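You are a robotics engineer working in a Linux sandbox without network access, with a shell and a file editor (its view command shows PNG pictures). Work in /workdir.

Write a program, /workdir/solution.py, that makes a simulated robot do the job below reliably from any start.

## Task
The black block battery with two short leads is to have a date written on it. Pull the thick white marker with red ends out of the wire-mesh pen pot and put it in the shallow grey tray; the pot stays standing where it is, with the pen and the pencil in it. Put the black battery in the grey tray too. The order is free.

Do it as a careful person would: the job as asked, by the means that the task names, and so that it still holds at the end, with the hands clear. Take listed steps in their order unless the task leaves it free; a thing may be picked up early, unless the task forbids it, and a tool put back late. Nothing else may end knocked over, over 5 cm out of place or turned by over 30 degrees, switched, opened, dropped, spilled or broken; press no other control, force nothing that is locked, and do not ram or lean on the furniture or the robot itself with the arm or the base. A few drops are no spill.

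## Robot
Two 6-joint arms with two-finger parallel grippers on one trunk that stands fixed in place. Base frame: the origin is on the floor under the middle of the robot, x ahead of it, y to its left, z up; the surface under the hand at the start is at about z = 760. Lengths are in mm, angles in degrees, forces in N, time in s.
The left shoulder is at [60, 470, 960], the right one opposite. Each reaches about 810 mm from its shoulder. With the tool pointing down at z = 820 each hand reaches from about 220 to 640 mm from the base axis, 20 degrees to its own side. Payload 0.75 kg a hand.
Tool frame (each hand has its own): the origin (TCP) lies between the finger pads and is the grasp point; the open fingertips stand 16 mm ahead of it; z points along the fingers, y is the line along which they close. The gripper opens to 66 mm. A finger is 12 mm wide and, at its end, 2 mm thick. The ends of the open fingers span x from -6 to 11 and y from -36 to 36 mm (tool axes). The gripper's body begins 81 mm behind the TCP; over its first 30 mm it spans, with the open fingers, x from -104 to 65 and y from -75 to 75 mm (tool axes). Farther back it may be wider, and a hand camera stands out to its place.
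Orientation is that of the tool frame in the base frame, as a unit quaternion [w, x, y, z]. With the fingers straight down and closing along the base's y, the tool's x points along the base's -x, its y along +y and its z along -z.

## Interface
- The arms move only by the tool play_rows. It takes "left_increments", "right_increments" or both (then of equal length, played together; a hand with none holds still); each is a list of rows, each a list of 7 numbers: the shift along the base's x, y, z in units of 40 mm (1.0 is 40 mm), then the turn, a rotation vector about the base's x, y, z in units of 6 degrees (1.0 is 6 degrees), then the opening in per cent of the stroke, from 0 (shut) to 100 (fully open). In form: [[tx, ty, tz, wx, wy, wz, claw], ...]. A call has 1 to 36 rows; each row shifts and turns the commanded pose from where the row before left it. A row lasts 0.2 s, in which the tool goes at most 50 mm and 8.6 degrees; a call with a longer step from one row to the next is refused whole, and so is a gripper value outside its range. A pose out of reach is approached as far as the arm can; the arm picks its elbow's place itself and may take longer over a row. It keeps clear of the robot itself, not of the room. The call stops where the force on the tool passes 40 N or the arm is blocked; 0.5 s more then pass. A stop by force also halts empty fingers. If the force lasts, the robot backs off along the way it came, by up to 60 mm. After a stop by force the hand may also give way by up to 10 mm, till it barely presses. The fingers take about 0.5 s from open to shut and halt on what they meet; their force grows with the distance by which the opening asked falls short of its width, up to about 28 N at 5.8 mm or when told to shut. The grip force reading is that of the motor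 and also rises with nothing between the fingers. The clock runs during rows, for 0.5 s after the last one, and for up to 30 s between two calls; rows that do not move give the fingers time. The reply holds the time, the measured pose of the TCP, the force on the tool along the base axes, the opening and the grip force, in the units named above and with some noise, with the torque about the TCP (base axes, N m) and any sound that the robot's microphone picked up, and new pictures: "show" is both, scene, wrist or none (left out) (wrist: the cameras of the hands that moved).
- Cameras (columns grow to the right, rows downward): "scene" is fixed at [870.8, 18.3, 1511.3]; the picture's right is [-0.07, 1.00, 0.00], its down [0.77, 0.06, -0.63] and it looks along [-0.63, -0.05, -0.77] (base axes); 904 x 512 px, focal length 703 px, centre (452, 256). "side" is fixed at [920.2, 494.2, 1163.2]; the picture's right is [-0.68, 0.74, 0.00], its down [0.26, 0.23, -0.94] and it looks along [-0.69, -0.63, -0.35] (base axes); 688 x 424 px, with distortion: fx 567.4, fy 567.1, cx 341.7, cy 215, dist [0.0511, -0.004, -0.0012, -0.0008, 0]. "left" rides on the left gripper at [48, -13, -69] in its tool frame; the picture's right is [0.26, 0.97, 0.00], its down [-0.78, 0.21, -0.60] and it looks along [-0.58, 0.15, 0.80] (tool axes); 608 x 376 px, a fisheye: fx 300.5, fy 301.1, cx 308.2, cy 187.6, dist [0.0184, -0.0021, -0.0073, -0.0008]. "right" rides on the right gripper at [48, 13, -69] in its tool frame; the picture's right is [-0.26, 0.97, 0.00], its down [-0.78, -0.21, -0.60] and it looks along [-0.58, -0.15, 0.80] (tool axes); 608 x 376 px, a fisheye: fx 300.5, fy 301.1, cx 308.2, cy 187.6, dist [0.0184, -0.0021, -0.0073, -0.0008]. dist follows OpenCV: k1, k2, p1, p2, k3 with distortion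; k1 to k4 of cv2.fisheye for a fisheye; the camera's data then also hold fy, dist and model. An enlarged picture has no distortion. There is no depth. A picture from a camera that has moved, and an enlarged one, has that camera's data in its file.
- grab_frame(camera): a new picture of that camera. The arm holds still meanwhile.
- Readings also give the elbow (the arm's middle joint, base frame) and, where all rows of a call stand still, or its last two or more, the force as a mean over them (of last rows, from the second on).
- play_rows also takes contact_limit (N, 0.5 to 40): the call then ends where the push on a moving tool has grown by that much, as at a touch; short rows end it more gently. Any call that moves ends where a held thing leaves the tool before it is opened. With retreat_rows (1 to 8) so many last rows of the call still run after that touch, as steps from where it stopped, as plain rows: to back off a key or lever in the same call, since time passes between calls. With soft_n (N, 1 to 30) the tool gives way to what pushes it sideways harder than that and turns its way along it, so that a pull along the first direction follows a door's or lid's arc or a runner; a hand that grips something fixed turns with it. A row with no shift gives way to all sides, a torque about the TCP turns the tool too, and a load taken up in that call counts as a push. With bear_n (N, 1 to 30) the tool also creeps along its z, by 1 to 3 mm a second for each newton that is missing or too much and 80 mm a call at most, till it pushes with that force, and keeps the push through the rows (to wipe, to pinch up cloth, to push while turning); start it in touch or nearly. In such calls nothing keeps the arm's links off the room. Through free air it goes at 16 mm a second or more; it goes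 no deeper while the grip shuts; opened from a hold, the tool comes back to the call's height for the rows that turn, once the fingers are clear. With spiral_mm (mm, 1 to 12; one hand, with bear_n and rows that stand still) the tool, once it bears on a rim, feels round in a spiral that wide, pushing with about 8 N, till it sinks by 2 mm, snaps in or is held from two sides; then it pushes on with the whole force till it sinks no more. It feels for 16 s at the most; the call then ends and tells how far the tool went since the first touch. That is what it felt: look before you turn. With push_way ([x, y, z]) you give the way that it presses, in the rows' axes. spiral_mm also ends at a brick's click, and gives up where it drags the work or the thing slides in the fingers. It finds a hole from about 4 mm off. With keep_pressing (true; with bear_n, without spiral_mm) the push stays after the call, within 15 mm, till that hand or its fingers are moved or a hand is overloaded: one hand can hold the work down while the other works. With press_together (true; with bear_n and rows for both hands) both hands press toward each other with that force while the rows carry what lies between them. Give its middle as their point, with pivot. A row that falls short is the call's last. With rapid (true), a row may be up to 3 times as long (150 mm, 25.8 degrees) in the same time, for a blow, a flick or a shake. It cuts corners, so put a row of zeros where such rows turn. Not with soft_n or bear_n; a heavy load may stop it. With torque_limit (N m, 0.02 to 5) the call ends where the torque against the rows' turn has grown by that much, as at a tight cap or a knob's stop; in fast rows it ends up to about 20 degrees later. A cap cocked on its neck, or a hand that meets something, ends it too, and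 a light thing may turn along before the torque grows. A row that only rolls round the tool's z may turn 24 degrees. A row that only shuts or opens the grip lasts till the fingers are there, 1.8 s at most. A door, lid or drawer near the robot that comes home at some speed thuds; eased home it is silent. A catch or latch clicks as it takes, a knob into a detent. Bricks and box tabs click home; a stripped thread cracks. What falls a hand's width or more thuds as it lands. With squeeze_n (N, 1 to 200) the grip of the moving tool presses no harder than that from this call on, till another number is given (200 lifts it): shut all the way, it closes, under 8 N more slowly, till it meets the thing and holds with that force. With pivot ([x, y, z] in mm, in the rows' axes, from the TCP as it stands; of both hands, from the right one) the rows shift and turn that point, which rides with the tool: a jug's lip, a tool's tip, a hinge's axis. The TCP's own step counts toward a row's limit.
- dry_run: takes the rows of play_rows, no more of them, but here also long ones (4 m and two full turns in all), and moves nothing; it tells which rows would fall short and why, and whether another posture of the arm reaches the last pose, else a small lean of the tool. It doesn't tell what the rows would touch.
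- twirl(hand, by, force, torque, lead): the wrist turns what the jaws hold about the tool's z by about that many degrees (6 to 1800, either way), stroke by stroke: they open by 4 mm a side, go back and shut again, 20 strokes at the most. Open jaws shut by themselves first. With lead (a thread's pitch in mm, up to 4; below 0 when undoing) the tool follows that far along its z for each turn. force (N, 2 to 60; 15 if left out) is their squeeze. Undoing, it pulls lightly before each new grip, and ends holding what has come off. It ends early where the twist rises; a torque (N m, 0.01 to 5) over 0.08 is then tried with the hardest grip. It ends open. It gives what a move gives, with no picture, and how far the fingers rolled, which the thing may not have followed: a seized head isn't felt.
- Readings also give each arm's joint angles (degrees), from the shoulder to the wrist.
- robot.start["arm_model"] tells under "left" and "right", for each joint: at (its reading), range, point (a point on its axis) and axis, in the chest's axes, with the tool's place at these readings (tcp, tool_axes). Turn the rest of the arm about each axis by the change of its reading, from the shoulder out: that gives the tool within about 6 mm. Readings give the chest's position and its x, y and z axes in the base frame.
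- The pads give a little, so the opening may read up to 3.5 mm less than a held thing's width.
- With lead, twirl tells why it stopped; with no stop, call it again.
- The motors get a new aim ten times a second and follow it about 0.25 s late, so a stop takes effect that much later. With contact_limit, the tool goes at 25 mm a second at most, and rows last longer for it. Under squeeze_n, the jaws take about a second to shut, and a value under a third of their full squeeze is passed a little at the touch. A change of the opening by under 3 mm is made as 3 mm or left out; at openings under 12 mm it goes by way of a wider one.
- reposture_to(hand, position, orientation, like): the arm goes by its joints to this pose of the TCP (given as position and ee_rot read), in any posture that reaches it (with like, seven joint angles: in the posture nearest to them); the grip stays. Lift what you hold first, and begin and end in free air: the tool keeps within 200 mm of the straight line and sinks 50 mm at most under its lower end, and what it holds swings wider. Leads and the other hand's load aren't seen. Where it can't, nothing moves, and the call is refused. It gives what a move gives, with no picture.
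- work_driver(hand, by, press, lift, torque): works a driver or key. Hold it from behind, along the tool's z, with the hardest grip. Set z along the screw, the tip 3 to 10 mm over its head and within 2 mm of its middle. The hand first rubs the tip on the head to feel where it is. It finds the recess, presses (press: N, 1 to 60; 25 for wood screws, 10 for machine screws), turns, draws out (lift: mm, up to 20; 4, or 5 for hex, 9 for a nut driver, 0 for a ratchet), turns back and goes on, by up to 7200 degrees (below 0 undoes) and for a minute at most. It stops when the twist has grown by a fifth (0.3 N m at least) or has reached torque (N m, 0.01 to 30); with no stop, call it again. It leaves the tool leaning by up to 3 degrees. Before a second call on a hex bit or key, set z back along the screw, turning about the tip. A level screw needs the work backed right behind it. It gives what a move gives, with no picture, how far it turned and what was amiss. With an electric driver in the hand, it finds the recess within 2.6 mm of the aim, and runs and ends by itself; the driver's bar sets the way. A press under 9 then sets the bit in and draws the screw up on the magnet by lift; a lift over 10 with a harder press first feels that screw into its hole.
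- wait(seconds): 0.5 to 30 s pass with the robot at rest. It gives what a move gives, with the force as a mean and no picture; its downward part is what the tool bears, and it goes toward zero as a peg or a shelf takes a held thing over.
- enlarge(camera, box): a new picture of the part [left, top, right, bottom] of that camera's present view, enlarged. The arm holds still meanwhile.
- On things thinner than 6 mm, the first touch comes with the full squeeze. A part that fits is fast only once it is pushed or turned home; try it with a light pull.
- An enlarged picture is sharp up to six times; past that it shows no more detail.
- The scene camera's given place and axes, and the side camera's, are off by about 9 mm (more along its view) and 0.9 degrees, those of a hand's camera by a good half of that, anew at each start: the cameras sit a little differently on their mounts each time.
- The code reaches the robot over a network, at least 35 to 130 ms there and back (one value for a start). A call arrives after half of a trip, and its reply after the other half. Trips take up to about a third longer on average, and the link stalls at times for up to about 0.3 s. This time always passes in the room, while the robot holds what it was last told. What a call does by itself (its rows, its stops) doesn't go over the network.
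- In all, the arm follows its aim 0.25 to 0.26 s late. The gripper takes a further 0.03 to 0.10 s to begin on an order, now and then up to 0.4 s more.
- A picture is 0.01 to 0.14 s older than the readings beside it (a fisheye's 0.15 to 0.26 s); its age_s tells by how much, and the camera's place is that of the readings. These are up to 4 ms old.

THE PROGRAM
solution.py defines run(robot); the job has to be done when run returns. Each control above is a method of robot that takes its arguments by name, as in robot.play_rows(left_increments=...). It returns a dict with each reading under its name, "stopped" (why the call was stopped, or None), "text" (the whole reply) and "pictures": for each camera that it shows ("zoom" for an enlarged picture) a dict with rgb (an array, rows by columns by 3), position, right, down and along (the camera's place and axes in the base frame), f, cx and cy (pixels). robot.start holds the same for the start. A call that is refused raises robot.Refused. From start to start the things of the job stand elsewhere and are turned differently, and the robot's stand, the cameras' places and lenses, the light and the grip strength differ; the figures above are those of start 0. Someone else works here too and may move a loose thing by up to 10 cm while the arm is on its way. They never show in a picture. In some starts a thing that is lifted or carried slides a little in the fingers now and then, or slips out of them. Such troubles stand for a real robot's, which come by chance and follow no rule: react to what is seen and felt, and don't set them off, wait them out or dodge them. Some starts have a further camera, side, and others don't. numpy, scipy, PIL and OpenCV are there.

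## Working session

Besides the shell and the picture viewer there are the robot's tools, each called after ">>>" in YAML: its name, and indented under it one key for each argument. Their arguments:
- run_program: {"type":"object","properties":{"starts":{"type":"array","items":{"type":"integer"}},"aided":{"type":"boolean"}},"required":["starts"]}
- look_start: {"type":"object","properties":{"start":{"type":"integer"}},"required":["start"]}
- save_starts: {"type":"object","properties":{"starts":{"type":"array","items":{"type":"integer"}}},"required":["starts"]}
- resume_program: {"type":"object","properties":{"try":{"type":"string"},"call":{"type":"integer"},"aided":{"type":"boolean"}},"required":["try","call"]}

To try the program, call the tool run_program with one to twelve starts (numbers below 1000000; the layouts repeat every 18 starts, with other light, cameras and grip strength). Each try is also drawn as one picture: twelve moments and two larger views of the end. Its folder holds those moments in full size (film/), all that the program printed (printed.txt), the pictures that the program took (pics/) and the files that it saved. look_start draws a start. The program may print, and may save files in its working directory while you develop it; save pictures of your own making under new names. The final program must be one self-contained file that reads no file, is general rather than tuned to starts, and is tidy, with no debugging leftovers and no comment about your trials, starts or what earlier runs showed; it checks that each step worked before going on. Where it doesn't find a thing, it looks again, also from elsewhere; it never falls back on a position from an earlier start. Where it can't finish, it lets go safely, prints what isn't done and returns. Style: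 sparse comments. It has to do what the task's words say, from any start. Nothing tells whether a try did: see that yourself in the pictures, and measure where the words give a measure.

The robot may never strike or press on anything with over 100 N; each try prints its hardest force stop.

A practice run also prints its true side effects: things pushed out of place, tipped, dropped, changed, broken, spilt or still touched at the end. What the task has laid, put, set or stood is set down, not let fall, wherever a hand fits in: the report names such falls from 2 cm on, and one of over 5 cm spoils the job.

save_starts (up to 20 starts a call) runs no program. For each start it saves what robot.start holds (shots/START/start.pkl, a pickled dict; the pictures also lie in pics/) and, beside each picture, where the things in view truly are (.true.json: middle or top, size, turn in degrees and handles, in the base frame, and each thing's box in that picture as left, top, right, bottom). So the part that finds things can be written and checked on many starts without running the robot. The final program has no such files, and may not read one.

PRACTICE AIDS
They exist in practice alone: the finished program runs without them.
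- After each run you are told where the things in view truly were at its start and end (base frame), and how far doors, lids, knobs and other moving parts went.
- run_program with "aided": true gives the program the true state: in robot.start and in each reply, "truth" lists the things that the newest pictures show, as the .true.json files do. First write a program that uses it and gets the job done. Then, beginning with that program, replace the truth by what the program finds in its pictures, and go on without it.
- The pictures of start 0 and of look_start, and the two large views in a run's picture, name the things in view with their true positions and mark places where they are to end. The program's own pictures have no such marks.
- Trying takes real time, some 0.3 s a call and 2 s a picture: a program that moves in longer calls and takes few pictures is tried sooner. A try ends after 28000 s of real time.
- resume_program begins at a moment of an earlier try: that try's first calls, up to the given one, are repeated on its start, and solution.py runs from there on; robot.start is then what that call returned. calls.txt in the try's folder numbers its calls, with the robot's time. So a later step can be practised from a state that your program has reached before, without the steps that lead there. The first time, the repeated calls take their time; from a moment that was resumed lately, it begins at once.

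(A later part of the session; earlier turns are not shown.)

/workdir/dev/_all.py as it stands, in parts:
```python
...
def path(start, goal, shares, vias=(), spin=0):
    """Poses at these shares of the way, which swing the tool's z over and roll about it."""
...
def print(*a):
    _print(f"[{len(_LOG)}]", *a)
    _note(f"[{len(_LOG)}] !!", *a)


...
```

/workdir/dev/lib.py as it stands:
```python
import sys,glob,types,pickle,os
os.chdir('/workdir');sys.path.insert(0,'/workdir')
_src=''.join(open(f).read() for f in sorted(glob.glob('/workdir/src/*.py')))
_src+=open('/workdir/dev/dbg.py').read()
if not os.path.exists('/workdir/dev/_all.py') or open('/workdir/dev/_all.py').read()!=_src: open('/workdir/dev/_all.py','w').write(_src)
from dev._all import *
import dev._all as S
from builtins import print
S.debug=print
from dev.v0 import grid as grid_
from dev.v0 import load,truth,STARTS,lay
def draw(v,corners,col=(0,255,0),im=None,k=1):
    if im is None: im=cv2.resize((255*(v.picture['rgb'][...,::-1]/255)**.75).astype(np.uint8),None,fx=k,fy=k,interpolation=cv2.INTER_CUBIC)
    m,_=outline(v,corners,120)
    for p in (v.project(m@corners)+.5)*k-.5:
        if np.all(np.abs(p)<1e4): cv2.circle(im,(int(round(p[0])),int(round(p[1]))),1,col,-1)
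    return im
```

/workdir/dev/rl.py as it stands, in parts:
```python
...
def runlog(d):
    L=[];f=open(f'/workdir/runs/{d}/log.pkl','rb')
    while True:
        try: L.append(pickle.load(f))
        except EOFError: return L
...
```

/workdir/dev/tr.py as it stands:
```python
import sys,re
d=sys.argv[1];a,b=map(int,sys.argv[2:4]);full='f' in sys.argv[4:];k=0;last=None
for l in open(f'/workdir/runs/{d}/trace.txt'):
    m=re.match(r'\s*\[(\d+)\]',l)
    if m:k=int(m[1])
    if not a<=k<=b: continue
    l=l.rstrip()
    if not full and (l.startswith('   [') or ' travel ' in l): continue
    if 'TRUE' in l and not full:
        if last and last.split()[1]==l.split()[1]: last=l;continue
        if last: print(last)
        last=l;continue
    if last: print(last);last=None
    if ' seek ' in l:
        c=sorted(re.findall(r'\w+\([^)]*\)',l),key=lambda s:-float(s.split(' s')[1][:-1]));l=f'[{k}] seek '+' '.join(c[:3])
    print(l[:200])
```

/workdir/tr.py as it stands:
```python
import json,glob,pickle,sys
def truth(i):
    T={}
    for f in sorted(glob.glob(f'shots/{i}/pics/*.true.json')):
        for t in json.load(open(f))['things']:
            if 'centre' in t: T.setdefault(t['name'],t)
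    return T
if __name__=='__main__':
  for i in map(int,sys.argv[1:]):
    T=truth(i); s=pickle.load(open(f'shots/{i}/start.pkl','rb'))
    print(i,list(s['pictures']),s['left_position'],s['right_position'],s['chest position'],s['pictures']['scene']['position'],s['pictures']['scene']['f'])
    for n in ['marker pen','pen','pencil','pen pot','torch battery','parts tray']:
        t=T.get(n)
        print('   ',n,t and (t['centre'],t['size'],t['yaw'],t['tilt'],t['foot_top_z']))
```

>>> run_program:
  starts: [203,205,206,207,209,210,211,212]
  aided: true

```text
start 203: the program ran to its end; ended at 135 s after 67 calls; force stops 0; side effects: none; picture: runs/017_start203/film.png
truly, at the start (base frame, mm): marker pen middle [422.0, -83.0, 831.0], turned 17.0 degrees; parts tray top [331.0, 86.0, 764.0], turned 174.0 degrees; torch battery middle [446.0, -185.0, 770.0], turned -150.0 degrees; pencil middle [448.0, -116.0, 849.0], turned 151.0 degrees; pen middle [419.0, -128.0, 835.0], turned 92.0 degrees; pen pot middle [420.0, -100.0, 809.0], turned -90.0 degrees; parts tray middle [331.0, 86.0, 772.0], turned 174.0 degrees; torch reflector middle [611.0, -257.0, 777.0], turned -58.0 degrees; stylus middle [520.0, -401.0, 764.0], turned 75.0 degrees; black lamp wire middle [639.0, -237.0, 782.0]; red clip jaw middle [630.0, -179.0, 767.0], turned to -0.0 degrees (shut 0.0, open 14.0); yellow lamp wire middle [645.0, -247.0, 779.0]; phone middle [601.0, -64.0, 764.0], turned -78.0 degrees; red lamp wire middle [648.0, -250.0, 781.0]; torch tail cap middle [570.0, 220.0, 844.0], turned -90.0 degrees; volume knob middle [558.0, 14.0, 771.0], turned to 70.0 degrees (shut 0.0, open 270.0)
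truly, at the end (base frame, mm): marker pen middle [316.0, 62.0, 774.0], turned -172.0 degrees; parts tray top [331.0, 86.0, 764.0], turned 174.0 degrees; torch battery middle [304.0, 98.0, 774.0], turned -146.0 degrees; sponge middle [370.0, 600.0, 776.0]; stylus middle [520.0, -401.0, 764.0], turned 75.0 degrees; block battery middle [505.0, -579.0, 768.0], turned 82.0 degrees; rechargeable cell middle [555.0, 492.0, 771.0], turned -91.0 degrees; rechargeable cell middle [555.0, 560.0, 771.0], turned -95.0 degrees; cell tester sliding contact middle [590.0, 395.0, 790.0], slid to 0.0 (shut 0.0, open 12.0); cell tray middle [585.0, 525.0, 767.0], turned -90.0 degrees; rechargeable cell middle [611.0, 492.0, 771.0], turned -83.0 degrees; torch tail cap middle [570.0, 220.0, 844.0], turned -90.0 degrees; circuit board middle [605.0, -495.0, 767.0], turned -84.0 degrees; pen middle [419.0, -128.0, 835.0], turned 92.0 degrees; rechargeable cell middle [611.0, 560.0, 771.0], turned -87.0 degrees; red probe middle [562.0, -616.0, 765.0], turned 90.0 degrees
truly, parts that move: red clip jaw turns from 0 (shut) to 14 (open) degrees: -0 at the start, -0 to -0 on the way, -0 at the end; volume knob turns from 0 (shut) to 270 (open) degrees: 70 at the start, 70 to 70 on the way, 70 at the end; cell tester sliding contact slides from 0 (shut) to 12 (open) mm: 0 at the start, 0 to 0 on the way, 0 at the end; treble knob turns from -135 (shut) to 135 (open) degrees: 50 at the start, 50 to 50 on the way, 50 at the end; pocket torch switch slides from 0 (shut) to 6 (open) mm: -0 at the start, -0 to -0 on the way, -0 at the end; bass knob turns from -135 (shut) to 135 (open) degrees: -0 at the start, -0 to -0 on the way, -0 at the end
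[67] Both lie in the tray.

start 205: the program ran to its end; ended at 178 s after 90 calls; force stops 0; side effects: none; picture: runs/017_start205/film.png
truly, at the start (base frame, mm): marker pen middle [472.0, 67.0, 831.0], turned 17.0 degrees; parts tray top [434.0, 201.0, 764.0], turned 176.0 degrees; torch battery middle [481.0, -175.0, 770.0], turned 175.0 degrees; parts tray middle [434.0, 201.0, 772.0], turned 176.0 degrees; pencil middle [498.0, 34.0, 849.0], turned 151.0 degrees; pen middle [469.0, 22.0, 835.0], turned 92.0 degrees; pen pot middle [470.0, 50.0, 809.0], turned -90.0 degrees; torch tail cap middle [620.0, 370.0, 844.0], turned -90.0 degrees; pocket torch switch middle [605.0, 370.0, 802.0], slid to -0.0 (shut 0.0, open 6.0); treble knob middle [599.0, 202.0, 771.0], turned to 50.0 degrees (shut -135.0, open 135.0); bass knob middle [604.0, 183.0, 771.0], turned to -0.0 degrees (shut -135.0, open 135.0); volume knob middle [608.0, 164.0, 771.0], turned to 70.0 degrees (shut 0.0, open 270.0); pocket torch middle [620.0, 370.0, 798.0], turned -90.0 degrees; amplifier middle [657.0, 195.0, 770.0], turned 103.0 degrees; phone middle [651.0, 87.0, 764.0], turned -78.0 degrees; amplifier power plug middle [713.0, 231.0, 770.0], turned 103.0 degrees
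truly, at the end (base frame, mm): marker pen middle [435.0, 242.0, 774.0], turned 164.0 degrees; parts tray top [433.0, 201.0, 764.0], turned 176.0 degrees; torch battery middle [427.0, 195.0, 774.0], turned -92.0 degrees; block battery middle [555.0, -429.0, 768.0], turned 82.0 degrees; glass fuse middle [556.0, -510.0, 763.0], turned -75.0 degrees; red probe middle [612.0, -466.0, 765.0], turned 90.0 degrees; rechargeable cell middle [605.0, 642.0, 771.0], turned -91.0 degrees; stylus middle [570.0, -250.0, 764.0], turned 75.0 degrees; cell tester sliding contact middle [640.0, 545.0, 790.0], slid to 0.0 (shut 0.0, open 12.0); red probe lead middle [608.0, -648.0, 766.0]; torch tail cap middle [620.0, 370.0, 844.0], turned -90.0 degrees
truly, parts that move: pocket torch switch slides from 0 (shut) to 6 (open) mm: -0 at the start, -0 to -0 on the way, -0 at the end; treble knob turns from -135 (shut) to 135 (open) degrees: 50 at the start, 50 to 50 on the way, 50 at the end; bass knob turns from -135 (shut) to 135 (open) degrees: -0 at the start, -0 to -0 on the way, -0 at the end; volume knob turns from 0 (shut) to 270 (open) degrees: 70 at the start, 70 to 70 on the way, 70 at the end; red clip jaw turns from 0 (shut) to 14 (open) degrees: -0 at the start, -0 to -0 on the way, -0 at the end; cell tester sliding contact slides from 0 (shut) to 12 (open) mm: 0 at the start, 0 to 0 on the way, 0 at the end
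[90] Both lie in the tray.

start 206: the program ran to its end; ended at 206 s after 110 calls; force stops 0; side effects: none; picture: runs/017_start206/film.png
truly, at the start (base frame, mm): marker pen middle [472.0, -83.0, 831.0], turned 17.0 degrees; parts tray top [393.0, 167.0, 764.0], turned 136.0 degrees; torch battery middle [383.0, -153.0, 770.0], turned -136.0 degrees; pen middle [469.0, -128.0, 835.0], turned 92.0 degrees; pencil middle [498.0, -116.0, 849.0], turned 151.0 degrees; pen pot middle [470.0, -100.0, 809.0], turned -90.0 degrees; parts tray middle [393.0, 167.0, 772.0], turned 136.0 degrees; torch tail cap middle [620.0, 220.0, 844.0], turned -90.0 degrees; pocket torch switch middle [605.0, 220.0, 802.0], slid to -0.0 (shut 0.0, open 6.0); volume knob middle [608.0, 14.0, 771.0], turned to 70.0 degrees (shut 0.0, open 270.0); bass knob middle [604.0, 33.0, 771.0], turned to -0.0 degrees (shut -135.0, open 135.0); treble knob middle [599.0, 52.0, 771.0], turned to 50.0 degrees (shut -135.0, open 135.0); pocket torch middle [620.0, 220.0, 798.0], turned -90.0 degrees; phone middle [651.0, -63.0, 764.0], turned -78.0 degrees; torch reflector middle [661.0, -257.0, 777.0], turned -58.0 degrees; red clip jaw middle [680.0, -178.0, 767.0], turned to -0.0 degrees (shut 0.0, open 14.0)
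truly, at the end (base frame, mm): marker pen middle [405.0, 180.0, 774.0], turned 124.0 degrees; parts tray top [392.0, 168.0, 764.0], turned 136.0 degrees; torch battery middle [355.0, 175.0, 774.0], turned 49.0 degrees; sponge middle [420.0, 600.0, 776.0]; stylus middle [570.0, -400.0, 764.0], turned 75.0 degrees; block battery middle [555.0, -579.0, 768.0], turned 82.0 degrees; pen middle [469.0, -128.0, 835.0], turned 92.0 degrees; pencil middle [498.0, -116.0, 849.0], turned 151.0 degrees; cell tray middle [635.0, 525.0, 767.0], turned -90.0 degrees; circuit board middle [655.0, -495.0, 767.0], turned -84.0 degrees; cell tester sliding contact middle [640.0, 395.0, 790.0], slid to 0.0 (shut 0.0, open 12.0)
truly, parts that move: pocket torch switch slides from 0 (shut) to 6 (open) mm: -0 at the start, -0 to -0 on the way, -0 at the end; volume knob turns from 0 (shut) to 270 (open) degrees: 70 at the start, 70 to 70 on the way, 70 at the end; bass knob turns from -135 (shut) to 135 (open) degrees: -0 at the start, -0 to -0 on the way, -0 at the end; treble knob turns from -135 (shut) to 135 (open) degrees: 50 at the start, 50 to 50 on the way, 50 at the end; red clip jaw turns from 0 (shut) to 14 (open) degrees: -0 at the start, -0 to -0 on the way, -0 at the end; cell tester sliding contact slides from 0 (shut) to 12 (open) mm: 0 at the start, 0 to 0 on the way, 0 at the end
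[13] Trying again: the battery is not before the fingers
[110] Both lie in the tray.

start 207: the program ran to its end; ended at 122 s after 61 calls; force stops 0; side effects: none; picture: runs/017_start207/film.png
truly, at the start (base frame, mm): marker pen middle [499.0, 664.0, 831.0], turned 62.0 degrees; parts tray top [271.0, 757.0, 764.0], turned 97.0 degrees; torch battery middle [661.0, 472.0, 770.0], turned 98.0 degrees; pen middle [528.0, 630.0, 835.0], turned 137.0 degrees; pencil middle [540.0, 659.0, 849.0], turned -164.0 degrees; pen pot middle [509.0, 651.0, 809.0], turned -45.0 degrees
truly, at the end (base frame, mm): marker pen middle [245.0, 756.0, 774.0], turned -91.0 degrees; parts tray top [271.0, 755.0, 764.0], turned 97.0 degrees; torch battery middle [304.0, 748.0, 774.0], turned 13.0 degrees; pen middle [528.0, 630.0, 835.0], turned 137.0 degrees
truly, parts that move: treble knob turns from -135 (shut) to 135 (open) degrees: 50 at the start, 50 to 50 on the way, 50 at the end; bass knob turns from -135 (shut) to 135 (open) degrees: -0 at the start, -0 to -0 on the way, -0 at the end; volume knob turns from 0 (shut) to 270 (open) degrees: 70 at the start, 70 to 70 on the way, 70 at the end; red clip jaw turns from 0 (shut) to 14 (open) degrees: -0 at the start, -0 to -0 on the way, -0 at the end; pocket torch switch slides from 0 (shut) to 6 (open) mm: -0 at the start, -0 to -0 on the way, -0 at the end; cell tester sliding contact slides from 0 (shut) to 12 (open) mm: 0 at the start, 0 to 0 on the way, 0 at the end
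[61] Both lie in the tray.

start 209: the program ran to its end; ended at 205 s after 98 calls; force stops 0; side effects: none; picture: runs/017_start209/film.png
truly, at the start (base frame, mm): marker pen middle [422.0, 17.0, 831.0], turned 17.0 degrees; parts tray top [374.0, 152.0, 764.0], turned 172.0 degrees; torch battery middle [471.0, -134.0, 770.0], turned -126.0 degrees; pencil middle [448.0, -16.0, 849.0], turned 151.0 degrees; pen middle [419.0, -28.0, 835.0], turned 92.0 degrees; parts tray middle [374.0, 152.0, 772.0], turned 172.0 degrees; pen pot middle [420.0, 0.0, 809.0], turned -90.0 degrees; treble knob middle [549.0, 152.0, 771.0], turned to 50.0 degrees (shut -135.0, open 135.0); bass knob middle [554.0, 133.0, 771.0], turned to -0.0 degrees (shut -135.0, open 135.0); volume knob middle [558.0, 114.0, 771.0], turned to 70.0 degrees (shut 0.0, open 270.0); torch tail cap middle [570.0, 320.0, 844.0], turned -90.0 degrees; pocket torch switch middle [555.0, 320.0, 802.0], slid to -0.0 (shut 0.0, open 6.0); amplifier middle [607.0, 145.0, 770.0], turned 102.0 degrees; pocket torch middle [570.0, 320.0, 798.0], turned -90.0 degrees; phone middle [601.0, 36.0, 764.0], turned -78.0 degrees; phone power button middle [619.0, 0.0, 766.0], slid to -0.0 (shut 0.0, open 0.0)
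truly, at the end (base frame, mm): marker pen middle [361.0, 135.0, 774.0], turned 180.0 degrees; parts tray top [373.0, 153.0, 764.0], turned 172.0 degrees; torch battery middle [357.0, 172.0, 774.0], turned -102.0 degrees; sponge middle [370.0, 700.0, 776.0]; block battery middle [505.0, -479.0, 768.0], turned 82.0 degrees; stylus middle [520.0, -301.0, 764.0], turned 75.0 degrees; glass fuse middle [506.0, -560.0, 763.0], turned -75.0 degrees; torch tail cap middle [570.0, 320.0, 844.0], turned -90.0 degrees; red probe middle [562.0, -516.0, 765.0], turned 90.0 degrees; circuit board middle [605.0, -395.0, 767.0], turned -84.0 degrees; pocket torch switch middle [555.0, 320.0, 802.0], slid to -0.0 (shut 0.0, open 6.0); cell tester middle [610.0, 455.0, 776.0], turned -90.0 degrees; black probe middle [612.0, -516.0, 766.0], turned 90.0 degrees; pocket torch middle [570.0, 320.0, 798.0], turned -90.0 degrees; pen middle [419.0, -28.0, 835.0], turned 92.0 degrees
truly, parts that move: treble knob turns from -135 (shut) to 135 (open) degrees: 50 at the start, 50 to 50 on the way, 50 at the end; bass knob turns from -135 (shut) to 135 (open) degrees: -0 at the start, -0 to -0 on the way, -0 at the end; volume knob turns from 0 (shut) to 270 (open) degrees: 70 at the start, 70 to 70 on the way, 70 at the end; pocket torch switch slides from 0 (shut) to 6 (open) mm: -0 at the start, -0 to -0 on the way, -0 at the end; phone power button slides from 0 (shut) to 0 (open) mm: -0 at the start, -0 to -0 on the way, -0 at the end; cell tester sliding contact slides from 0 (shut) to 12 (open) mm: 0 at the start, 0 to 0 on the way, 0 at the end; red clip jaw turns from 0 (shut) to 14 (open) degrees: -0 at the start, -0 to -0 on the way, -0 at the end; torch slide switch slides from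 0 (shut) to 4 (open) mm: 0 at the start, 0 to 0 on the way, 0 at the end
[98] Both lie in the tray.

start 210: the program ran to its end; ended at 224 s after 114 calls; force stops 0; side effects: none; picture: runs/017_start210/film.png
truly, at the start (base frame, mm): marker pen middle [472.0, 16.0, 831.0], turned 17.0 degrees; parts tray top [411.0, 194.0, 764.0], turned -92.0 degrees; torch battery middle [477.0, -130.0, 770.0], turned -4.0 degrees; pen middle [469.0, -28.0, 835.0], turned 92.0 degrees; pencil middle [498.0, -16.0, 849.0], turned 151.0 degrees; pen pot middle [470.0, 0.0, 809.0], turned -90.0 degrees; parts tray middle [411.0, 194.0, 772.0], turned -92.0 degrees; torch tail cap middle [620.0, 320.0, 844.0], turned -90.0 degrees; pocket torch switch middle [605.0, 320.0, 802.0], slid to -0.0 (shut 0.0, open 6.0); treble knob middle [599.0, 152.0, 771.0], turned to 50.0 degrees (shut -135.0, open 135.0); pocket torch middle [620.0, 320.0, 798.0], turned -90.0 degrees; bass knob middle [604.0, 133.0, 771.0], turned to -0.0 degrees (shut -135.0, open 135.0); stylus middle [570.0, -301.0, 764.0], turned 75.0 degrees; volume knob middle [608.0, 114.0, 771.0], turned to 70.0 degrees (shut 0.0, open 270.0); torch reflector middle [661.0, -157.0, 777.0], turned -58.0 degrees; amplifier middle [657.0, 145.0, 770.0], turned 102.0 degrees
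truly, at the end (base frame, mm): marker pen middle [392.0, 198.0, 774.0], turned 89.0 degrees; parts tray top [411.0, 194.0, 764.0], turned -92.0 degrees; torch battery middle [436.0, 229.0, 774.0], turned -1.0 degrees; sponge middle [420.0, 700.0, 776.0]; block battery middle [555.0, -479.0, 768.0], turned 82.0 degrees; glass fuse middle [556.0, -560.0, 763.0], turned -75.0 degrees; stylus middle [570.0, -301.0, 764.0], turned 75.0 degrees; rechargeable cell middle [605.0, 592.0, 771.0], turned -91.0 degrees; red probe middle [612.0, -516.0, 765.0], turned 90.0 degrees; cell tester sliding contact middle [640.0, 495.0, 790.0], slid to 0.0 (shut 0.0, open 12.0); torch tail cap middle [620.0, 320.0, 844.0], turned -90.0 degrees; pocket torch switch middle [605.0, 320.0, 802.0], slid to -0.0 (shut 0.0, open 6.0); circuit board middle [655.0, -395.0, 767.0], turned -84.0 degrees
truly, parts that move: pocket torch switch slides from 0 (shut) to 6 (open) mm: -0 at the start, -0 to -0 on the way, -0 at the end; treble knob turns from -135 (shut) to 135 (open) degrees: 50 at the start, 50 to 50 on the way, 50 at the end; bass knob turns from -135 (shut) to 135 (open) degrees: -0 at the start, -0 to -0 on the way, -0 at the end; volume knob turns from 0 (shut) to 270 (open) degrees: 70 at the start, 70 to 70 on the way, 70 at the end; red clip jaw turns from 0 (shut) to 14 (open) degrees: -0 at the start, -0 to -0 on the way, -0 at the end; cell tester sliding contact slides from 0 (shut) to 12 (open) mm: 0 at the start, 0 to 0 on the way, 0 at the end; small black clip jaw turns from 0 (shut) to 14 (open) degrees: -0 at the start, -0 to -0 on the way, -0 at the end
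[7] Trying again: the battery is not where it was seen
[47] Trying again: the battery has slipped out of the fingers
[114] Both lie in the tray.

start 211: the program ran to its end; ended at 149 s after 72 calls; force stops 0; side effects: none; picture: runs/017_start211/film.png
truly, at the start (base frame, mm): marker pen middle [422.0, -33.0, 831.0], turned 17.0 degrees; parts tray top [326.0, 136.0, 764.0], turned 123.0 degrees; torch battery middle [472.0, -151.0, 770.0], turned -115.0 degrees; parts tray middle [326.0, 136.0, 772.0], turned 123.0 degrees; pencil middle [448.0, -66.0, 849.0], turned 151.0 degrees; pen middle [419.0, -78.0, 835.0], turned 92.0 degrees; pen pot middle [420.0, -50.0, 809.0], turned -90.0 degrees; treble knob middle [549.0, 102.0, 771.0], turned to 50.0 degrees (shut -135.0, open 135.0); torch tail cap middle [570.0, 270.0, 844.0], turned -90.0 degrees; bass knob middle [554.0, 83.0, 771.0], turned to -0.0 degrees (shut -135.0, open 135.0); volume knob middle [558.0, 64.0, 771.0], turned to 70.0 degrees (shut 0.0, open 270.0); pocket torch switch middle [555.0, 270.0, 802.0], slid to -0.0 (shut 0.0, open 6.0); pocket torch middle [570.0, 270.0, 798.0], turned -90.0 degrees; amplifier middle [607.0, 95.0, 770.0], turned 103.0 degrees; phone middle [601.0, -13.0, 764.0], turned -78.0 degrees; amplifier power plug middle [663.0, 131.0, 770.0], turned 103.0 degrees
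truly, at the end (base frame, mm): marker pen middle [300.0, 126.0, 774.0], turned -69.0 degrees; parts tray top [323.0, 139.0, 764.0], turned 123.0 degrees; torch battery middle [354.0, 111.0, 774.0], turned -135.0 degrees; sponge middle [370.0, 650.0, 776.0]; rechargeable cell middle [555.0, 542.0, 771.0], turned -91.0 degrees; cell tester sliding contact middle [590.0, 445.0, 790.0], slid to 0.0 (shut 0.0, open 12.0); glass fuse middle [506.0, -610.0, 763.0], turned -75.0 degrees; torch tail cap middle [570.0, 270.0, 844.0], turned -90.0 degrees; block battery middle [505.0, -529.0, 768.0], turned 82.0 degrees; rechargeable cell middle [555.0, 610.0, 771.0], turned -95.0 degrees; pocket torch switch middle [555.0, 270.0, 802.0], slid to -0.0 (shut 0.0, open 6.0); cell tray middle [585.0, 575.0, 767.0], turned -90.0 degrees; cell tester middle [610.0, 405.0, 776.0], turned -90.0 degrees; rechargeable cell middle [611.0, 542.0, 771.0], turned -83.0 degrees; pocket torch middle [570.0, 270.0, 798.0], turned -90.0 degrees; red probe middle [562.0, -566.0, 765.0], turned 90.0 degrees
truly, parts that move: treble knob turns from -135 (shut) to 135 (open) degrees: 50 at the start, 50 to 50 on the way, 50 at the end; bass knob turns from -135 (shut) to 135 (open) degrees: -0 at the start, -0 to -0 on the way, -0 at the end; volume knob turns from 0 (shut) to 270 (open) degrees: 70 at the start, 70 to 70 on the way, 70 at the end; pocket torch switch slides from 0 (shut) to 6 (open) mm: -0 at the start, -0 to -0 on the way, -0 at the end; cell tester sliding contact slides from 0 (shut) to 12 (open) mm: 0 at the start, 0 to 0 on the way, 0 at the end; red clip jaw turns from 0 (shut) to 14 (open) degrees: -0 at the start, -0 to -0 on the way, -0 at the end; torch slide switch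 slides from 0 (shut) to 4 (open) mm: 0 at the start, 0 to 0 on the way, 0 at the end; phone power button slides from 0 (shut) to 0 (open) mm: -0 at the start, -0 to -0 on the way, -0 at the end
[72] Both lie in the tray.

start 212: the program ran to its end; ended at 267 s after 125 calls; force stops 0; side effects: pot of pens pen1 was pushed out of place; picture: runs/017_start212/film.png
truly, at the start (base frame, mm): marker pen middle [422.0, -83.0, 831.0], turned 17.0 degrees; parts tray top [410.0, 135.0, 764.0], turned -50.0 degrees; torch battery middle [390.0, -196.0, 770.0], turned -157.0 degrees; pen middle [419.0, -128.0, 835.0], turned 92.0 degrees; pencil middle [448.0, -116.0, 849.0], turned 151.0 degrees; parts tray middle [410.0, 135.0, 772.0], turned -50.0 degrees; pen pot middle [420.0, -100.0, 809.0], turned -90.0 degrees; torch tail cap middle [570.0, 220.0, 844.0], turned -90.0 degrees; pocket torch switch middle [555.0, 220.0, 802.0], slid to -0.0 (shut 0.0, open 6.0); treble knob middle [549.0, 52.0, 771.0], turned to 50.0 degrees (shut -135.0, open 135.0); pocket torch middle [570.0, 220.0, 798.0], turned -90.0 degrees; bass knob middle [554.0, 33.0, 771.0], turned to -0.0 degrees (shut -135.0, open 135.0); volume knob middle [558.0, 14.0, 771.0], turned to 70.0 degrees (shut 0.0, open 270.0); amplifier middle [607.0, 45.0, 770.0], turned 102.0 degrees; phone middle [601.0, -64.0, 764.0], turned -78.0 degrees; amplifier power plug middle [663.0, 81.0, 770.0], turned 102.0 degrees
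truly, at the end (base frame, mm): marker pen middle [398.0, 138.0, 773.0], turned -10.0 degrees; parts tray top [406.0, 129.0, 764.0], turned -50.0 degrees; torch battery middle [424.0, 67.0, 774.0], turned -142.0 degrees; sponge middle [370.0, 600.0, 776.0]; rechargeable cell middle [555.0, 560.0, 771.0], turned -95.0 degrees; rechargeable cell middle [555.0, 492.0, 771.0], turned -91.0 degrees; cell tray middle [585.0, 525.0, 767.0], turned -90.0 degrees; cell tester sliding contact middle [590.0, 395.0, 790.0], slid to 0.0 (shut 0.0, open 12.0); rechargeable cell middle [611.0, 560.0, 771.0], turned -87.0 degrees; rechargeable cell middle [611.0, 492.0, 771.0], turned -83.0 degrees; cell tester middle [610.0, 355.0, 776.0], turned -90.0 degrees
truly, parts that move: pocket torch switch slides from 0 (shut) to 6 (open) mm: -0 at the start, -0 to -0 on the way, -0 at the end; treble knob turns from -135 (shut) to 135 (open) degrees: 50 at the start, 50 to 50 on the way, 50 at the end; bass knob turns from -135 (shut) to 135 (open) degrees: -0 at the start, -0 to -0 on the way, -0 at the end; volume knob turns from 0 (shut) to 270 (open) degrees: 70 at the start, 70 to 70 on the way, 70 at the end; cell tester sliding contact slides from 0 (shut) to 12 (open) mm: 0 at the start, 0 to 0 on the way, 0 at the end; red clip jaw turns from 0 (shut) to 14 (open) degrees: -0 at the start, -0 to -0 on the way, -0 at the end; phone power button slides from 0 (shut) to 0 (open) mm: -0 at the start, -0 to -0 on the way, -0 at the end; phone volume down button slides from 0 (shut) to 0 (open) mm: -0 at the start, -0 to -0 on the way, -0 at the end
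[41] Trying again: the marker is not where it was seen
[53] Trying again: the marker is not before the fingers
[125] Both lie in the tray.
```

```bash
cd /workdir && python dev/tr.py 017_start212 28 100; python dev/tr.py 017_start212 38 60 f | cut -c1-190
```

```text
[28] above 1.1
      TRUE torch battery [426.  69. 774.] yaw -142.0 tilt 0
      TRUE parts tray [409. 133. 772.] yaw -50.0 tilt 0
[37] seen scene tray(421,130,772 yaw130 el-0 s0.97) pot(433,-102,809 yaw0 el0 s0.81) pot(433,-102,809 yaw0 el0 s0.81) marker(435,-89,832 yaw-136 el90 s0.44) battery(437,83,770 yaw39 el0 s1.20)
[39] seen side tray(398,191,772 yaw130 el0 s0.59) pot(428,-81,809 yaw3 el0 s0.64) pot(428,-81,809 yaw3 el0 s0.64) marker(433,-57,833 yaw136 el90 s0.62)
[39] plan right cost 25 72 relay [ 460. -124.  878.] z [-0.45  0.78 -0.44] y [0.87 0.5  0.  ]
[41] seek marker(436,-94,850 yaw137 el90 s0.22)
[41] !! Trying again: the marker is not where it was seen
[45] seen scene tray(421,130,772 yaw130 el-0 s0.97) pot(433,-102,809 yaw0 el0 s0.84) pot(433,-102,809 yaw0 el0 s0.84) marker(435,-89,832 yaw-133 el90 s0.44) battery(437,83,770 yaw39 el0 s1.20)
[47] seen side tray(398,191,772 yaw130 el0 s0.59) pot(428,-81,809 yaw6 el0 s0.64) pot(428,-81,809 yaw6 el0 s0.64) marker(434,-57,833 yaw138 el90 s0.60)
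[47] plan right cost 25 72 relay [ 460. -123.  878.] z [-0.45  0.78 -0.44] y [0.87 0.5  0.  ]
[49] seek marker(442,-102,857 yaw139 el90 s0.35)
[49] plan right cost 29 74 relay [ 445. -108.  876.] z [-0.45  0.78 -0.44] y [0.87 0.5  0.  ]
[53] track marker(429,-86,817 yaw142 el90 s0.83) [-13.1  16.2 -14.1] [ 0. -0.  0.]
[53] !! Trying again: the marker is not before the fingers
[60] seen scene tray(421,130,772 yaw130 el-0 s0.98) pot(433,-103,809 yaw-2 el0 s0.86) pot(433,-103,809 yaw-2 el0 s0.86) marker(435,-89,833 yaw-137 el90 s0.45) battery(437,83,770 yaw39 el0 s1.20)
[62] seen side tray(398,191,772 yaw130 el0 s0.57) pot(427,-80,809 yaw-4 el-0 s0.64) pot(427,-80,809 yaw-4 el-0 s0.64) marker(434,-57,833 yaw136 el90 s0.62)
[62] plan right cost 25 75 relay [ 459. -121.  882.] z [-0.44  0.76 -0.47] y [-0.87 -0.5  -0.  ]
[65] seek marker(437,-106,823 yaw143 el90 s0.82) marker(453,-121,852 yaw136 el90 s0.11)
[65] plan right cost 27 72 relay [ 439. -110.  881.] z [-0.44  0.76 -0.47] y [-0.87 -0.5  -0.  ]
[69] track marker(427,-88,826 yaw153 el90 s1.00) [-10.3  18.6  -5.4] [ 0. -0. -0.]
[69] miss [-4.1 -1.3 62.2]
[72] track marker(427,-86,829 yaw151 el90 s0.98) [-0.3  1.8 -2.2] [ 0. -0. -0.]
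[72] miss [ 4.  -0.5  2.6]
[73] width 15.5
      TRUE marker pen [253. 112. 832.] yaw 105.0 tilt 98
[82] goal [268.  58. 781.] [254. 110. 772.] z [-0.11  0.39 -0.91] 51.0
      TRUE marker pen [253. 113. 770.] yaw 105.0 tilt 99
[86] above -8.5
      TRUE marker pen [245. 109. 768.] yaw 108.0 tilt 36
[94] seen scene tray(421,130,772 yaw130 el-0 s0.97) pot(433,-102,809 yaw-0 el0 s0.88) pot(433,-102,809 yaw-0 el0 s0.88) battery(437,83,770 yaw39 el0 s1.20) marker(260,103,768 yaw-72 el0 s0.91)
[94] plan left cost 20 33 tray [261.  99. 779.] z [-0.04  0.13 -0.99] y [0.95 0.32 0.  ]
[96] mount left [-3.4 -3.6  6.8] 0.64
[96] seek marker(242,102,768 yaw-70 el-1 s0.59)
[96] plan left cost 29 42 tray [244.  97. 781.] z [-0.14  0.38 -0.91] y [0.94 0.34 0.  ]
[99] track marker(240,105,769 yaw-70 el-1 s0.71) [-2.1  3.  -1.3] [-0.5 -0.1  0.1]
[99] miss [ 4.  -1.2 44.4]
[39] seen side tray(398,191,772 yaw130 el0 s0.59) pot(428,-81,809 yaw3 el0 s0.64) pot(428,-81,809 yaw3 el0 s0.64) marker(433,-57,833 yaw136 el90 s0.62)
[39] plan right cost 25 72 relay [ 460. -124.  878.] z [-0.45  0.78 -0.44] y [0.87 0.5  0.  ]
[39] travel right [  59. -723. 1031.] [ 506. -204.  939.] 691.0 ([[283.0, -463.0, 985.0]], 0)
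   [40] t96.2 right at [ 504.4 -204.5  935.1] err [-1.6 -0.9 -4.4] [-1.3 -0.  -0. ] F [-22.1, -5.3, 0.4] w 65.9 sl 35.0
[41] seek marker(436,-94,850 yaw137 el90 s0.22)
[41] !! Trying again: the marker is not where it was seen
[41] travel right [ 504. -204.  935.] [  60. -720. 1030.] 687.0 ([[282.0, -462.0, 983.0]], 0)
   [42] t102.9 right at [  62.6 -713.7 1033. ] err [2.6 6.  3.1] [ 1.3 -0.2  0.6] F [-0.3, 9.3, -4.1] w 65.9 sl 40.0
[45] seen scene tray(421,130,772 yaw130 el-0 s0.97) pot(433,-102,809 yaw0 el0 s0.84) pot(433,-102,809 yaw0 el0 s0.84) marker(435,-89,832 yaw-133 el90 s0.44) battery(437,83,770 yaw39 el0 s1.2
[47] seen side tray(398,191,772 yaw130 el0 s0.59) pot(428,-81,809 yaw6 el0 s0.64) pot(428,-81,809 yaw6 el0 s0.64) marker(434,-57,833 yaw138 el90 s0.60)
[47] plan right cost 25 72 relay [ 460. -123.  878.] z [-0.45  0.78 -0.44] y [0.87 0.5  0.  ]
[47] travel right [  63. -714. 1033.] [ 506. -203.  939.] 683.0 ([[284.0, -459.0, 986.0]], 0)
   [48] t114.9 right at [ 503.2 -210.3  937.3] err [-2.8 -6.9 -2.1] [-1.6  0.  -0.4] F [-22.4, -3.7, 0.1] w 65.9 sl 38.0
[49] seek marker(442,-102,857 yaw139 el90 s0.35)
[49] plan right cost 29 74 relay [ 445. -108.  876.] z [-0.45  0.78 -0.44] y [0.87 0.5  0.  ]
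   [50] t121.1 right at [ 480.2 -166.4  897. ] err [  1.2  -0.4 -12.3] [-0.4  1.6  0.3] F [17.2, 3.6, -2.9] w 47.9 sl 50.0
   [51] t122.1 right at [ 478.3 -166.2  903.4] err [-0.7 -0.2 -5.9] [-0.1  0.8  0.1] F [22.6, 5.3, -4.4] w 47.9 sl 54.0
   [52] t123.3 right at [ 463.  -138.7  893.8] err [-0.3  0.  -0.1] [ 0.1 -0.1  0.2] F [21.6, 5.7, -6.3] w 47.9 sl 61.0
[53] track marker(429,-86,817 yaw142 el90 s0.83) [-13.1  16.2 -14.1] [ 0. -0.  0.]
[53] !! Trying again: the marker is not before the fingers
   [54] t125.2 right at [ 463.  -138.1  905.8] err [ 0.1  0.5 -2.1] [-0.1 -0.3 -0.4] F [14.3, 5.3, -6.2] w 47.9 sl 62.0
   [55] t126.6 right at [ 462.9 -138.1  906.3] err [-0.1  0.   0.5] [-0.   0.2 -0.3] F [10.4, 3.5, -7.4] w 64.1 sl 62.0
   [56] t128.8 right at [ 467.8 -136.4 1004.4] err [ 4.9  1.7 -1.9] [-0.3  0.3  0.1] F [0.0, 0.7, -8.6] w 64.1 sl 41.0
[56] travel right [ 468. -136. 1004.] [  60. -720. 1030.] 712.0 ([[264.0, -428.0, 1017.0]], 0)
   [57] t134.8 right at [  56.9 -716.4 1055.1] err [-3.1  3.3 25.2] [ 0.8 -1.3  3.1] F [1.8, 9.9, -6.2] w 64.1 sl 38.0
[60] seen scene tray(421,130,772 yaw130 el-0 s0.98) pot(433,-103,809 yaw-2 el0 s0.86) pot(433,-103,809 yaw-2 el0 s0.86) marker(435,-89,833 yaw-137 el90 s0.45) battery(437,83,770 yaw39 el0 s1
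```

```bash
cd /workdir/dev && cat sh.py; python sh.py 017_start212 3 41 49 53 65 69 72; cd ..; python - <<'EOF'
import sys;sys.path.insert(0,'dev')
from rl import *
L=runlog('017_start212');last={}
for k,l in enumerate(L):
    t=l[2].get('truth') or []
    for x in (t.get('things',[]) if isinstance(t,dict) else t):
        if x['name'] in('pen','pencil','pen pot') and x.get('centre')!=last.get(x['name']): last[x['name']]=x.get('centre');print(k,x['name'],x.get('centre'),x.get('yaw'),x.get('tilt'))
EOF
```

```text
from rl import *
d=sys.argv[1];L=runlog(d);ims=[]
for k in map(int,sys.argv[3:]):
    p=pic(d,L,k);im=p['rgb'][...,::-1];s=min(376/im.shape[0],608/im.shape[1]);im=cv2.resize(im,None,fx=s,fy=s,interpolation=cv2.INTER_AREA);o=np.zeros((376,608,3),np.uint8);o[:im.shape[0],:im.shape[1]]=im[:376,:608];o=np.uint8(255*(o/255)**.8);cv2.putText(o,str(k),(5,20),0,.7,(0,255,0),2);ims.append(o)
n=int(sys.argv[2])
while len(ims)%n: ims.append(ims[0]*0)
cv2.imwrite('v/sh.png',np.vstack([np.hstack(ims[i:i+n]) for i in range(0,len(ims),n)]))
0 pen [419.0, -128.0, 835.0] 92.0 97
0 pencil [448.0, -116.0, 849.0] 151.0 96
0 pen pot [420.0, -100.0, 809.0] -90.0 0
70 pen [414.0, -98.0, 823.0] -62.0 85
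73 pen [414.0, -99.0, 823.0] -62.0 85
74 pencil [447.0, -117.0, 849.0] 143.0 96
74 pen [411.0, -101.0, 824.0] -56.0 81
75 pencil [446.0, -117.0, 849.0] 142.0 95
75 pen [410.0, -101.0, 824.0] -56.0 81
```

View /workdir/v/sh.png

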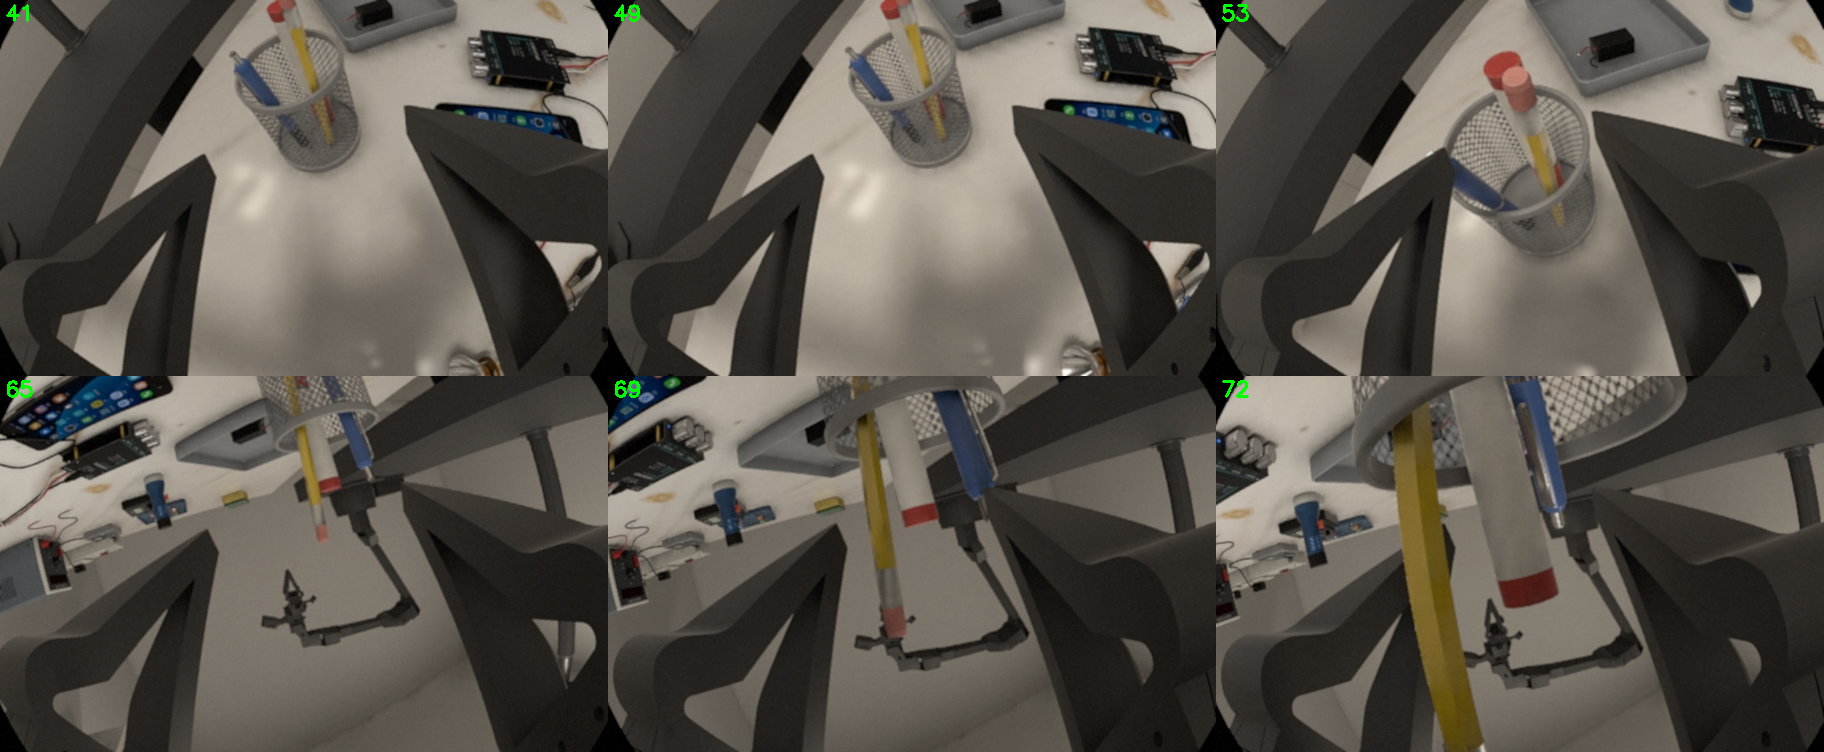

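```bash
cd /workdir && for d in runs/01[4567]_*; do grep -h "seen scene" $d/trace.txt | grep -o "pot([^)]*) marker([^)]*el[89][0-9] s[0-9.]*)" | head -1 | sed -E "s/pot\(([-0-9]+),([-0-9]+)[^)]* (s[0-9.]+)\) marker\(([-0-9]+),([-0-9]+),([0-9]+)[^)]*(el[0-9]+) (s[0-9.]+)\)/\1 \2 \4 \5 \6 \7 \8 \3/" | awk '{printf "(%d,%d,%d %s %s) ", $3-$1,$4-$2,$5,$6,$7}'; done; echo; grep -h "seen side" runs/01[4567]_*/trace.txt | cut -c1-200 | head -20; python dev/tr.py 017_start210 0 75 | cut -c1-170
```

```text
(2,15,832 el90 s0.64) (2,15,832 el90 s0.77) (3,15,834 el90 s0.81) (3,15,833 el90 s0.83) (4,17,833 el90 s0.74) (5,11,830 el90 s0.73) (3,14,833 el90 s0.59) (1,14,832 el90 s0.59) (3,15,834 el90 s0.81) (4,17,833 el90 s0.74) (2,14,833 el90 s0.58) (-3,13,831 el90 s0.43) (3,14,833 el90 s0.58) (2,14,831 el90 s0.83) (1,14,832 el90 s0.73) (3,14,832 el90 s0.81) (2,14,833 el90 s0.58) (4,16,833 el90 s0.56) (2,16,833 el90 s0.64) (5,14,833 el90 s0.81) (4,15,831 el90 s0.70) (3,13,832 el90 s0.59) (6,14,833 el90 s0.53) (2,15,831 el90 s0.73) (-10,13,831 el90 s0.71) (4,15,833 el90 s0.59) (4,15,831 el90 s0.77) (6,14,833 el90 s0.52) (2,15,831 el90 s0.73) (-10,13,831 el90 s0.69) (2,14,832 el90 s0.78) (2,15,831 el90 s0.64) (1,13,830 el90 s0.51) (2,14,832 el90 s0.45) 
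[8] seen side tray(337,113,772 yaw123 el-0 s0.82) pot(427,-69,809 yaw-6 el0 s0.77) battery(472,-158,770 yaw64 el-0 s0.84)
[36] seen side tray(409,158,772 yaw132 el-0 s0.90) pot(437,-110,809 yaw6 el-0 s0.75)
[69] seen side tray(410,166,772 yaw132 el-0 s0.83) pot(437,-110,809 yaw10 el-0 s0.73) marker(429,169,769 yaw145 el-1 s0.61) battery(411,129,770 yaw38 el-0 s0.88)
[9] seen side tray(430,176,772 yaw-173 el0 s0.83) pot(463,-46,809 yaw5 el0 s0.88) marker(464,-27,831 yaw27 el90 s0.67) battery(486,-196,770 yaw168 el-0 s0.97)
[37] seen side tray(431,176,772 yaw-173 el0 s0.83) pot(463,-46,809 yaw3 el-0 s0.85) marker(464,-27,831 yaw27 el90 s0.67) battery(271,22,770 yaw30 el0 s1.15)
[68] seen side tray(431,176,772 yaw-173 el0 s0.86) pot(463,-46,809 yaw3 el0 s0.88) marker(464,-28,831 yaw27 el90 s0.67) battery(424,165,770 yaw96 el-0 s0.97)
[102] seen side tray(426,183,772 yaw-174 el0 s0.91) pot(463,-46,809 yaw4 el0 s0.90) marker(482,-25,830 yaw52 el78 s0.10)
[10] seen side tray(408,161,772 yaw132 el-0 s0.86) pot(433,-106,809 yaw-4 el-0 s0.70) battery(357,-178,770 yaw105 el-0 s0.84)
[6] seen side tray(391,118,772 yaw168 el-0 s0.94) pot(425,-120,809 yaw4 el0 s0.42)
[35] seen side tray(390,103,772 yaw168 el-0 s0.95) pot(425,-119,809 yaw5 el0 s0.43)
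[77] seen side tray(388,96,772 yaw167 el-0 s0.91) pot(430,-97,809 yaw3 el0 s0.55)
[9] seen side tray(388,181,772 yaw132 el-0 s0.92) pot(423,-109,809 yaw5 el-0 s0.63) battery(341,-189,770 yaw109 el-0 s0.91)
[9] seen side tray(325,87,772 yaw175 el-0 s0.84) pot(416,-101,809 yaw-3 el0 s0.75) battery(445,-174,770 yaw31 el0 s0.90)
[36] seen side tray(325,85,772 yaw175 el-0 s0.84) pot(416,-101,809 yaw-3 el0 s0.77)
[70] seen side tray(325,80,772 yaw173 el-0 s0.89) pot(416,-101,809 yaw4 el0 s0.72) battery(322,120,770 yaw22 el-0 s1.15)
[9] seen side tray(332,87,772 yaw175 el0 s0.87) pot(427,-99,809 yaw-2 el0 s0.77) battery(455,-172,770 yaw32 el-0 s0.87)
[51] seen side tray(429,208,772 yaw-4 el-0 s0.84) pot(468,50,809 yaw3 el-0 s0.57) battery(821,-773,770 yaw128 el-0 s0.40)
[78] seen side tray(429,208,772 yaw-4 el-0 s0.86) pot(481,29,809 yaw5 el-0 s0.59) battery(821,-773,770 yaw128 el-0 s0.43)
[114] seen side tray(426,211,772 yaw-4 el-0 s0.83) pot(468,51,809 yaw3 el-0 s0.91) battery(821,-773,770 yaw128 el-0 s0.41)
[138] seen side tray(426,211,772 yaw-4 el-0 s0.86) pot(468,51,809 yaw3 el-0 s0.91) battery(821,-773,770 yaw128 el-0 s0.42)
      TRUE marker pen [472.  16. 831.] yaw 17.0 tilt 90
      TRUE torch battery [ 477. -130.  770.] yaw -4.0 tilt 0
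      TRUE pen pot [470.   0. 809.] yaw -90.0 tilt 0
      TRUE parts tray [411. 194. 772.] yaw -92.0 tilt 0
[5] seen scene tray(430,185,772 yaw88 el-0 s0.58) pot(487,-7,809 yaw-0 el-0 s0.75) pot(487,-7,809 yaw-0 el-0 s0.75) marker(489,8,831 yaw82 el90 s0.64) battery(484,-146,77
[5] plan right cost 20 82 tray [ 481. -145.  782.] z [ 0.64 -0.06 -0.77] y [0.09 1.   0.  ]
[7] mount right [-7.9 -5.4  3.2] 0.6
[7] seek battery(455,-116,776 yaw1 el0 s0.90) battery(689,-121,768 yaw18 el0 s0.26) battery(839,-209,773 yaw43 el0 s0.02)
[7] !! Trying again: the battery is not where it was seen
[11] seen scene tray(430,185,772 yaw88 el-0 s0.54) pot(487,-7,809 yaw-5 el-0 s0.77) pot(487,-7,809 yaw-5 el-0 s0.77) marker(489,8,831 yaw83 el90 s0.66) battery(484,-146,7
[11] plan right cost 20 82 tray [ 481. -145.  782.] z [ 0.64 -0.06 -0.77] y [0.09 1.   0.  ]
[13] seek battery(456,-115,775 yaw1 el0 s0.90) battery(683,-116,768 yaw33 el-0 s0.26) battery(677,-326,767 yaw163 el0 s0.14)
[13] plan right cost 10 88 relay [ 453. -115.  782.] z [ 0.53  0.01 -0.85] y [-0.02  1.    0.  ]
[16] track battery(463,-120,770 yaw0 el-1 s0.90) [ 6.8 -4.8 -0.3] [ 0.3  1.1 -0.5]
[16] miss [-5.9 -4.1 44.3]
[18] track battery(460,-122,769 yaw1 el-1 s0.90) [-2.4 -1.7 -1.1] [0.  0.7 0.4]
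[18] miss [-0.4 -1.7  0.8]
[20] touch -2.7 rise -3.9
      TRUE torch battery [ 478. -126.  770.] yaw -4.0 tilt 0
[21] width 21.0
      TRUE torch battery [ 321. -104.  826.] yaw -70.0 tilt 3
[25] goal [308. -90. 779.] [308. -90. 770.] z [ 0.21 -0.49 -0.85] 30.0
      TRUE torch battery [ 320. -107.  772.] yaw -70.0 tilt 4
[29] above -4.6
      TRUE torch battery [ 319. -109.  770.] yaw -69.0 tilt 0
[36] seen scene tray(430,185,772 yaw88 el-0 s0.55) pot(487,-7,809 yaw-6 el-0 s0.81) pot(487,-7,809 yaw-6 el-0 s0.81) marker(489,8,831 yaw80 el90 s0.65) battery(329,-111,7
[36] plan left cost 8 14 tray [ 329. -110.  782.] z [ 0.14 -0.38 -0.91] y [0.94 0.35 0.  ]
[38] mount left [-3.  -1.7  1.8] 0.65
[38] seek battery(308,-98,770 yaw115 el0 s0.90) battery(616,-318,770 yaw93 el0 s0.15) battery(543,-412,775 yaw153 el-0 s0.06)
[38] plan left cost 7 11 tray [307. -97. 782.] z [ 0.17 -0.37 -0.91] y [0.91 0.42 0.  ]
[41] track battery(312,-99,765 yaw115 el0 s0.83) [ 4.4 -0.8 -5.5] [ 0.4 -0.7 -0. ]
[41] miss [-1.6  7.1 45.9]
[43] track battery(313,-99,771 yaw114 el-1 s0.82) [ 1.1 -0.2  1.4] [-0.6 -0.1 -0.5]
[43] miss [ 0.8  2.3 -1.6]
[44] touch 2.7 rise 4.4
      TRUE torch battery [ 317. -111.  770.] yaw -69.0 tilt 1
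[45] width 21.0
      TRUE torch battery [ 322. -121.  770.] yaw -79.0 tilt 0
[47] !! Trying again: the battery has slipped out of the fingers
[55] seen scene tray(430,185,772 yaw88 el-0 s0.57) pot(487,-7,809 yaw-6 el-0 s0.78) pot(487,-7,809 yaw-6 el-0 s0.78) marker(489,8,831 yaw82 el90 s0.64) battery(332,-121,7
[55] plan left cost 10 18 tray [ 332. -118.  782.] z [ 0.1  -0.52 -0.85] y [0.98 0.18 0.  ]
[58] seek battery(313,-111,770 yaw105 el0 s0.89) battery(544,-413,772 yaw154 el-0 s0.20) battery(706,-551,770 yaw14 el0 s0.01)
[58] plan left cost 7 11 tray [ 312. -110.  782.] z [ 0.1  -0.39 -0.91] y [0.97 0.26 0.  ]
[61] track battery(315,-110,767 yaw104 el0 s0.83) [ 1.7  1.3 -2.6] [ 0.2  0.2 -0.8]
[61] miss [-0.9  2.  41.5]
[63] track battery(316,-110,770 yaw104 el-1 s0.83) [1.9 0.2 0.3] [-0.5 -0.6 -0.3]
[63] miss [1.2 3.9 0.3]
[65] touch 2.6 rise 4.1
      TRUE torch battery [ 318. -121.  770.] yaw -77.0 tilt 1
[66] width 21.0
      TRUE torch battery [443. 224. 825.] yaw -3.0 tilt 3
[71] tray tray(413,198,771 yaw91 el-1 s1.00) [-0.9  1.8 -1.8] [-1.1  0.6  2.9]
[71] goal [440. 226. 783.] [437. 226. 774.] z [ 0.41  0.02 -0.91] 30.0
      TRUE torch battery [441. 227. 775.] yaw -1.0 tilt 3
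[75] above 3.7
```

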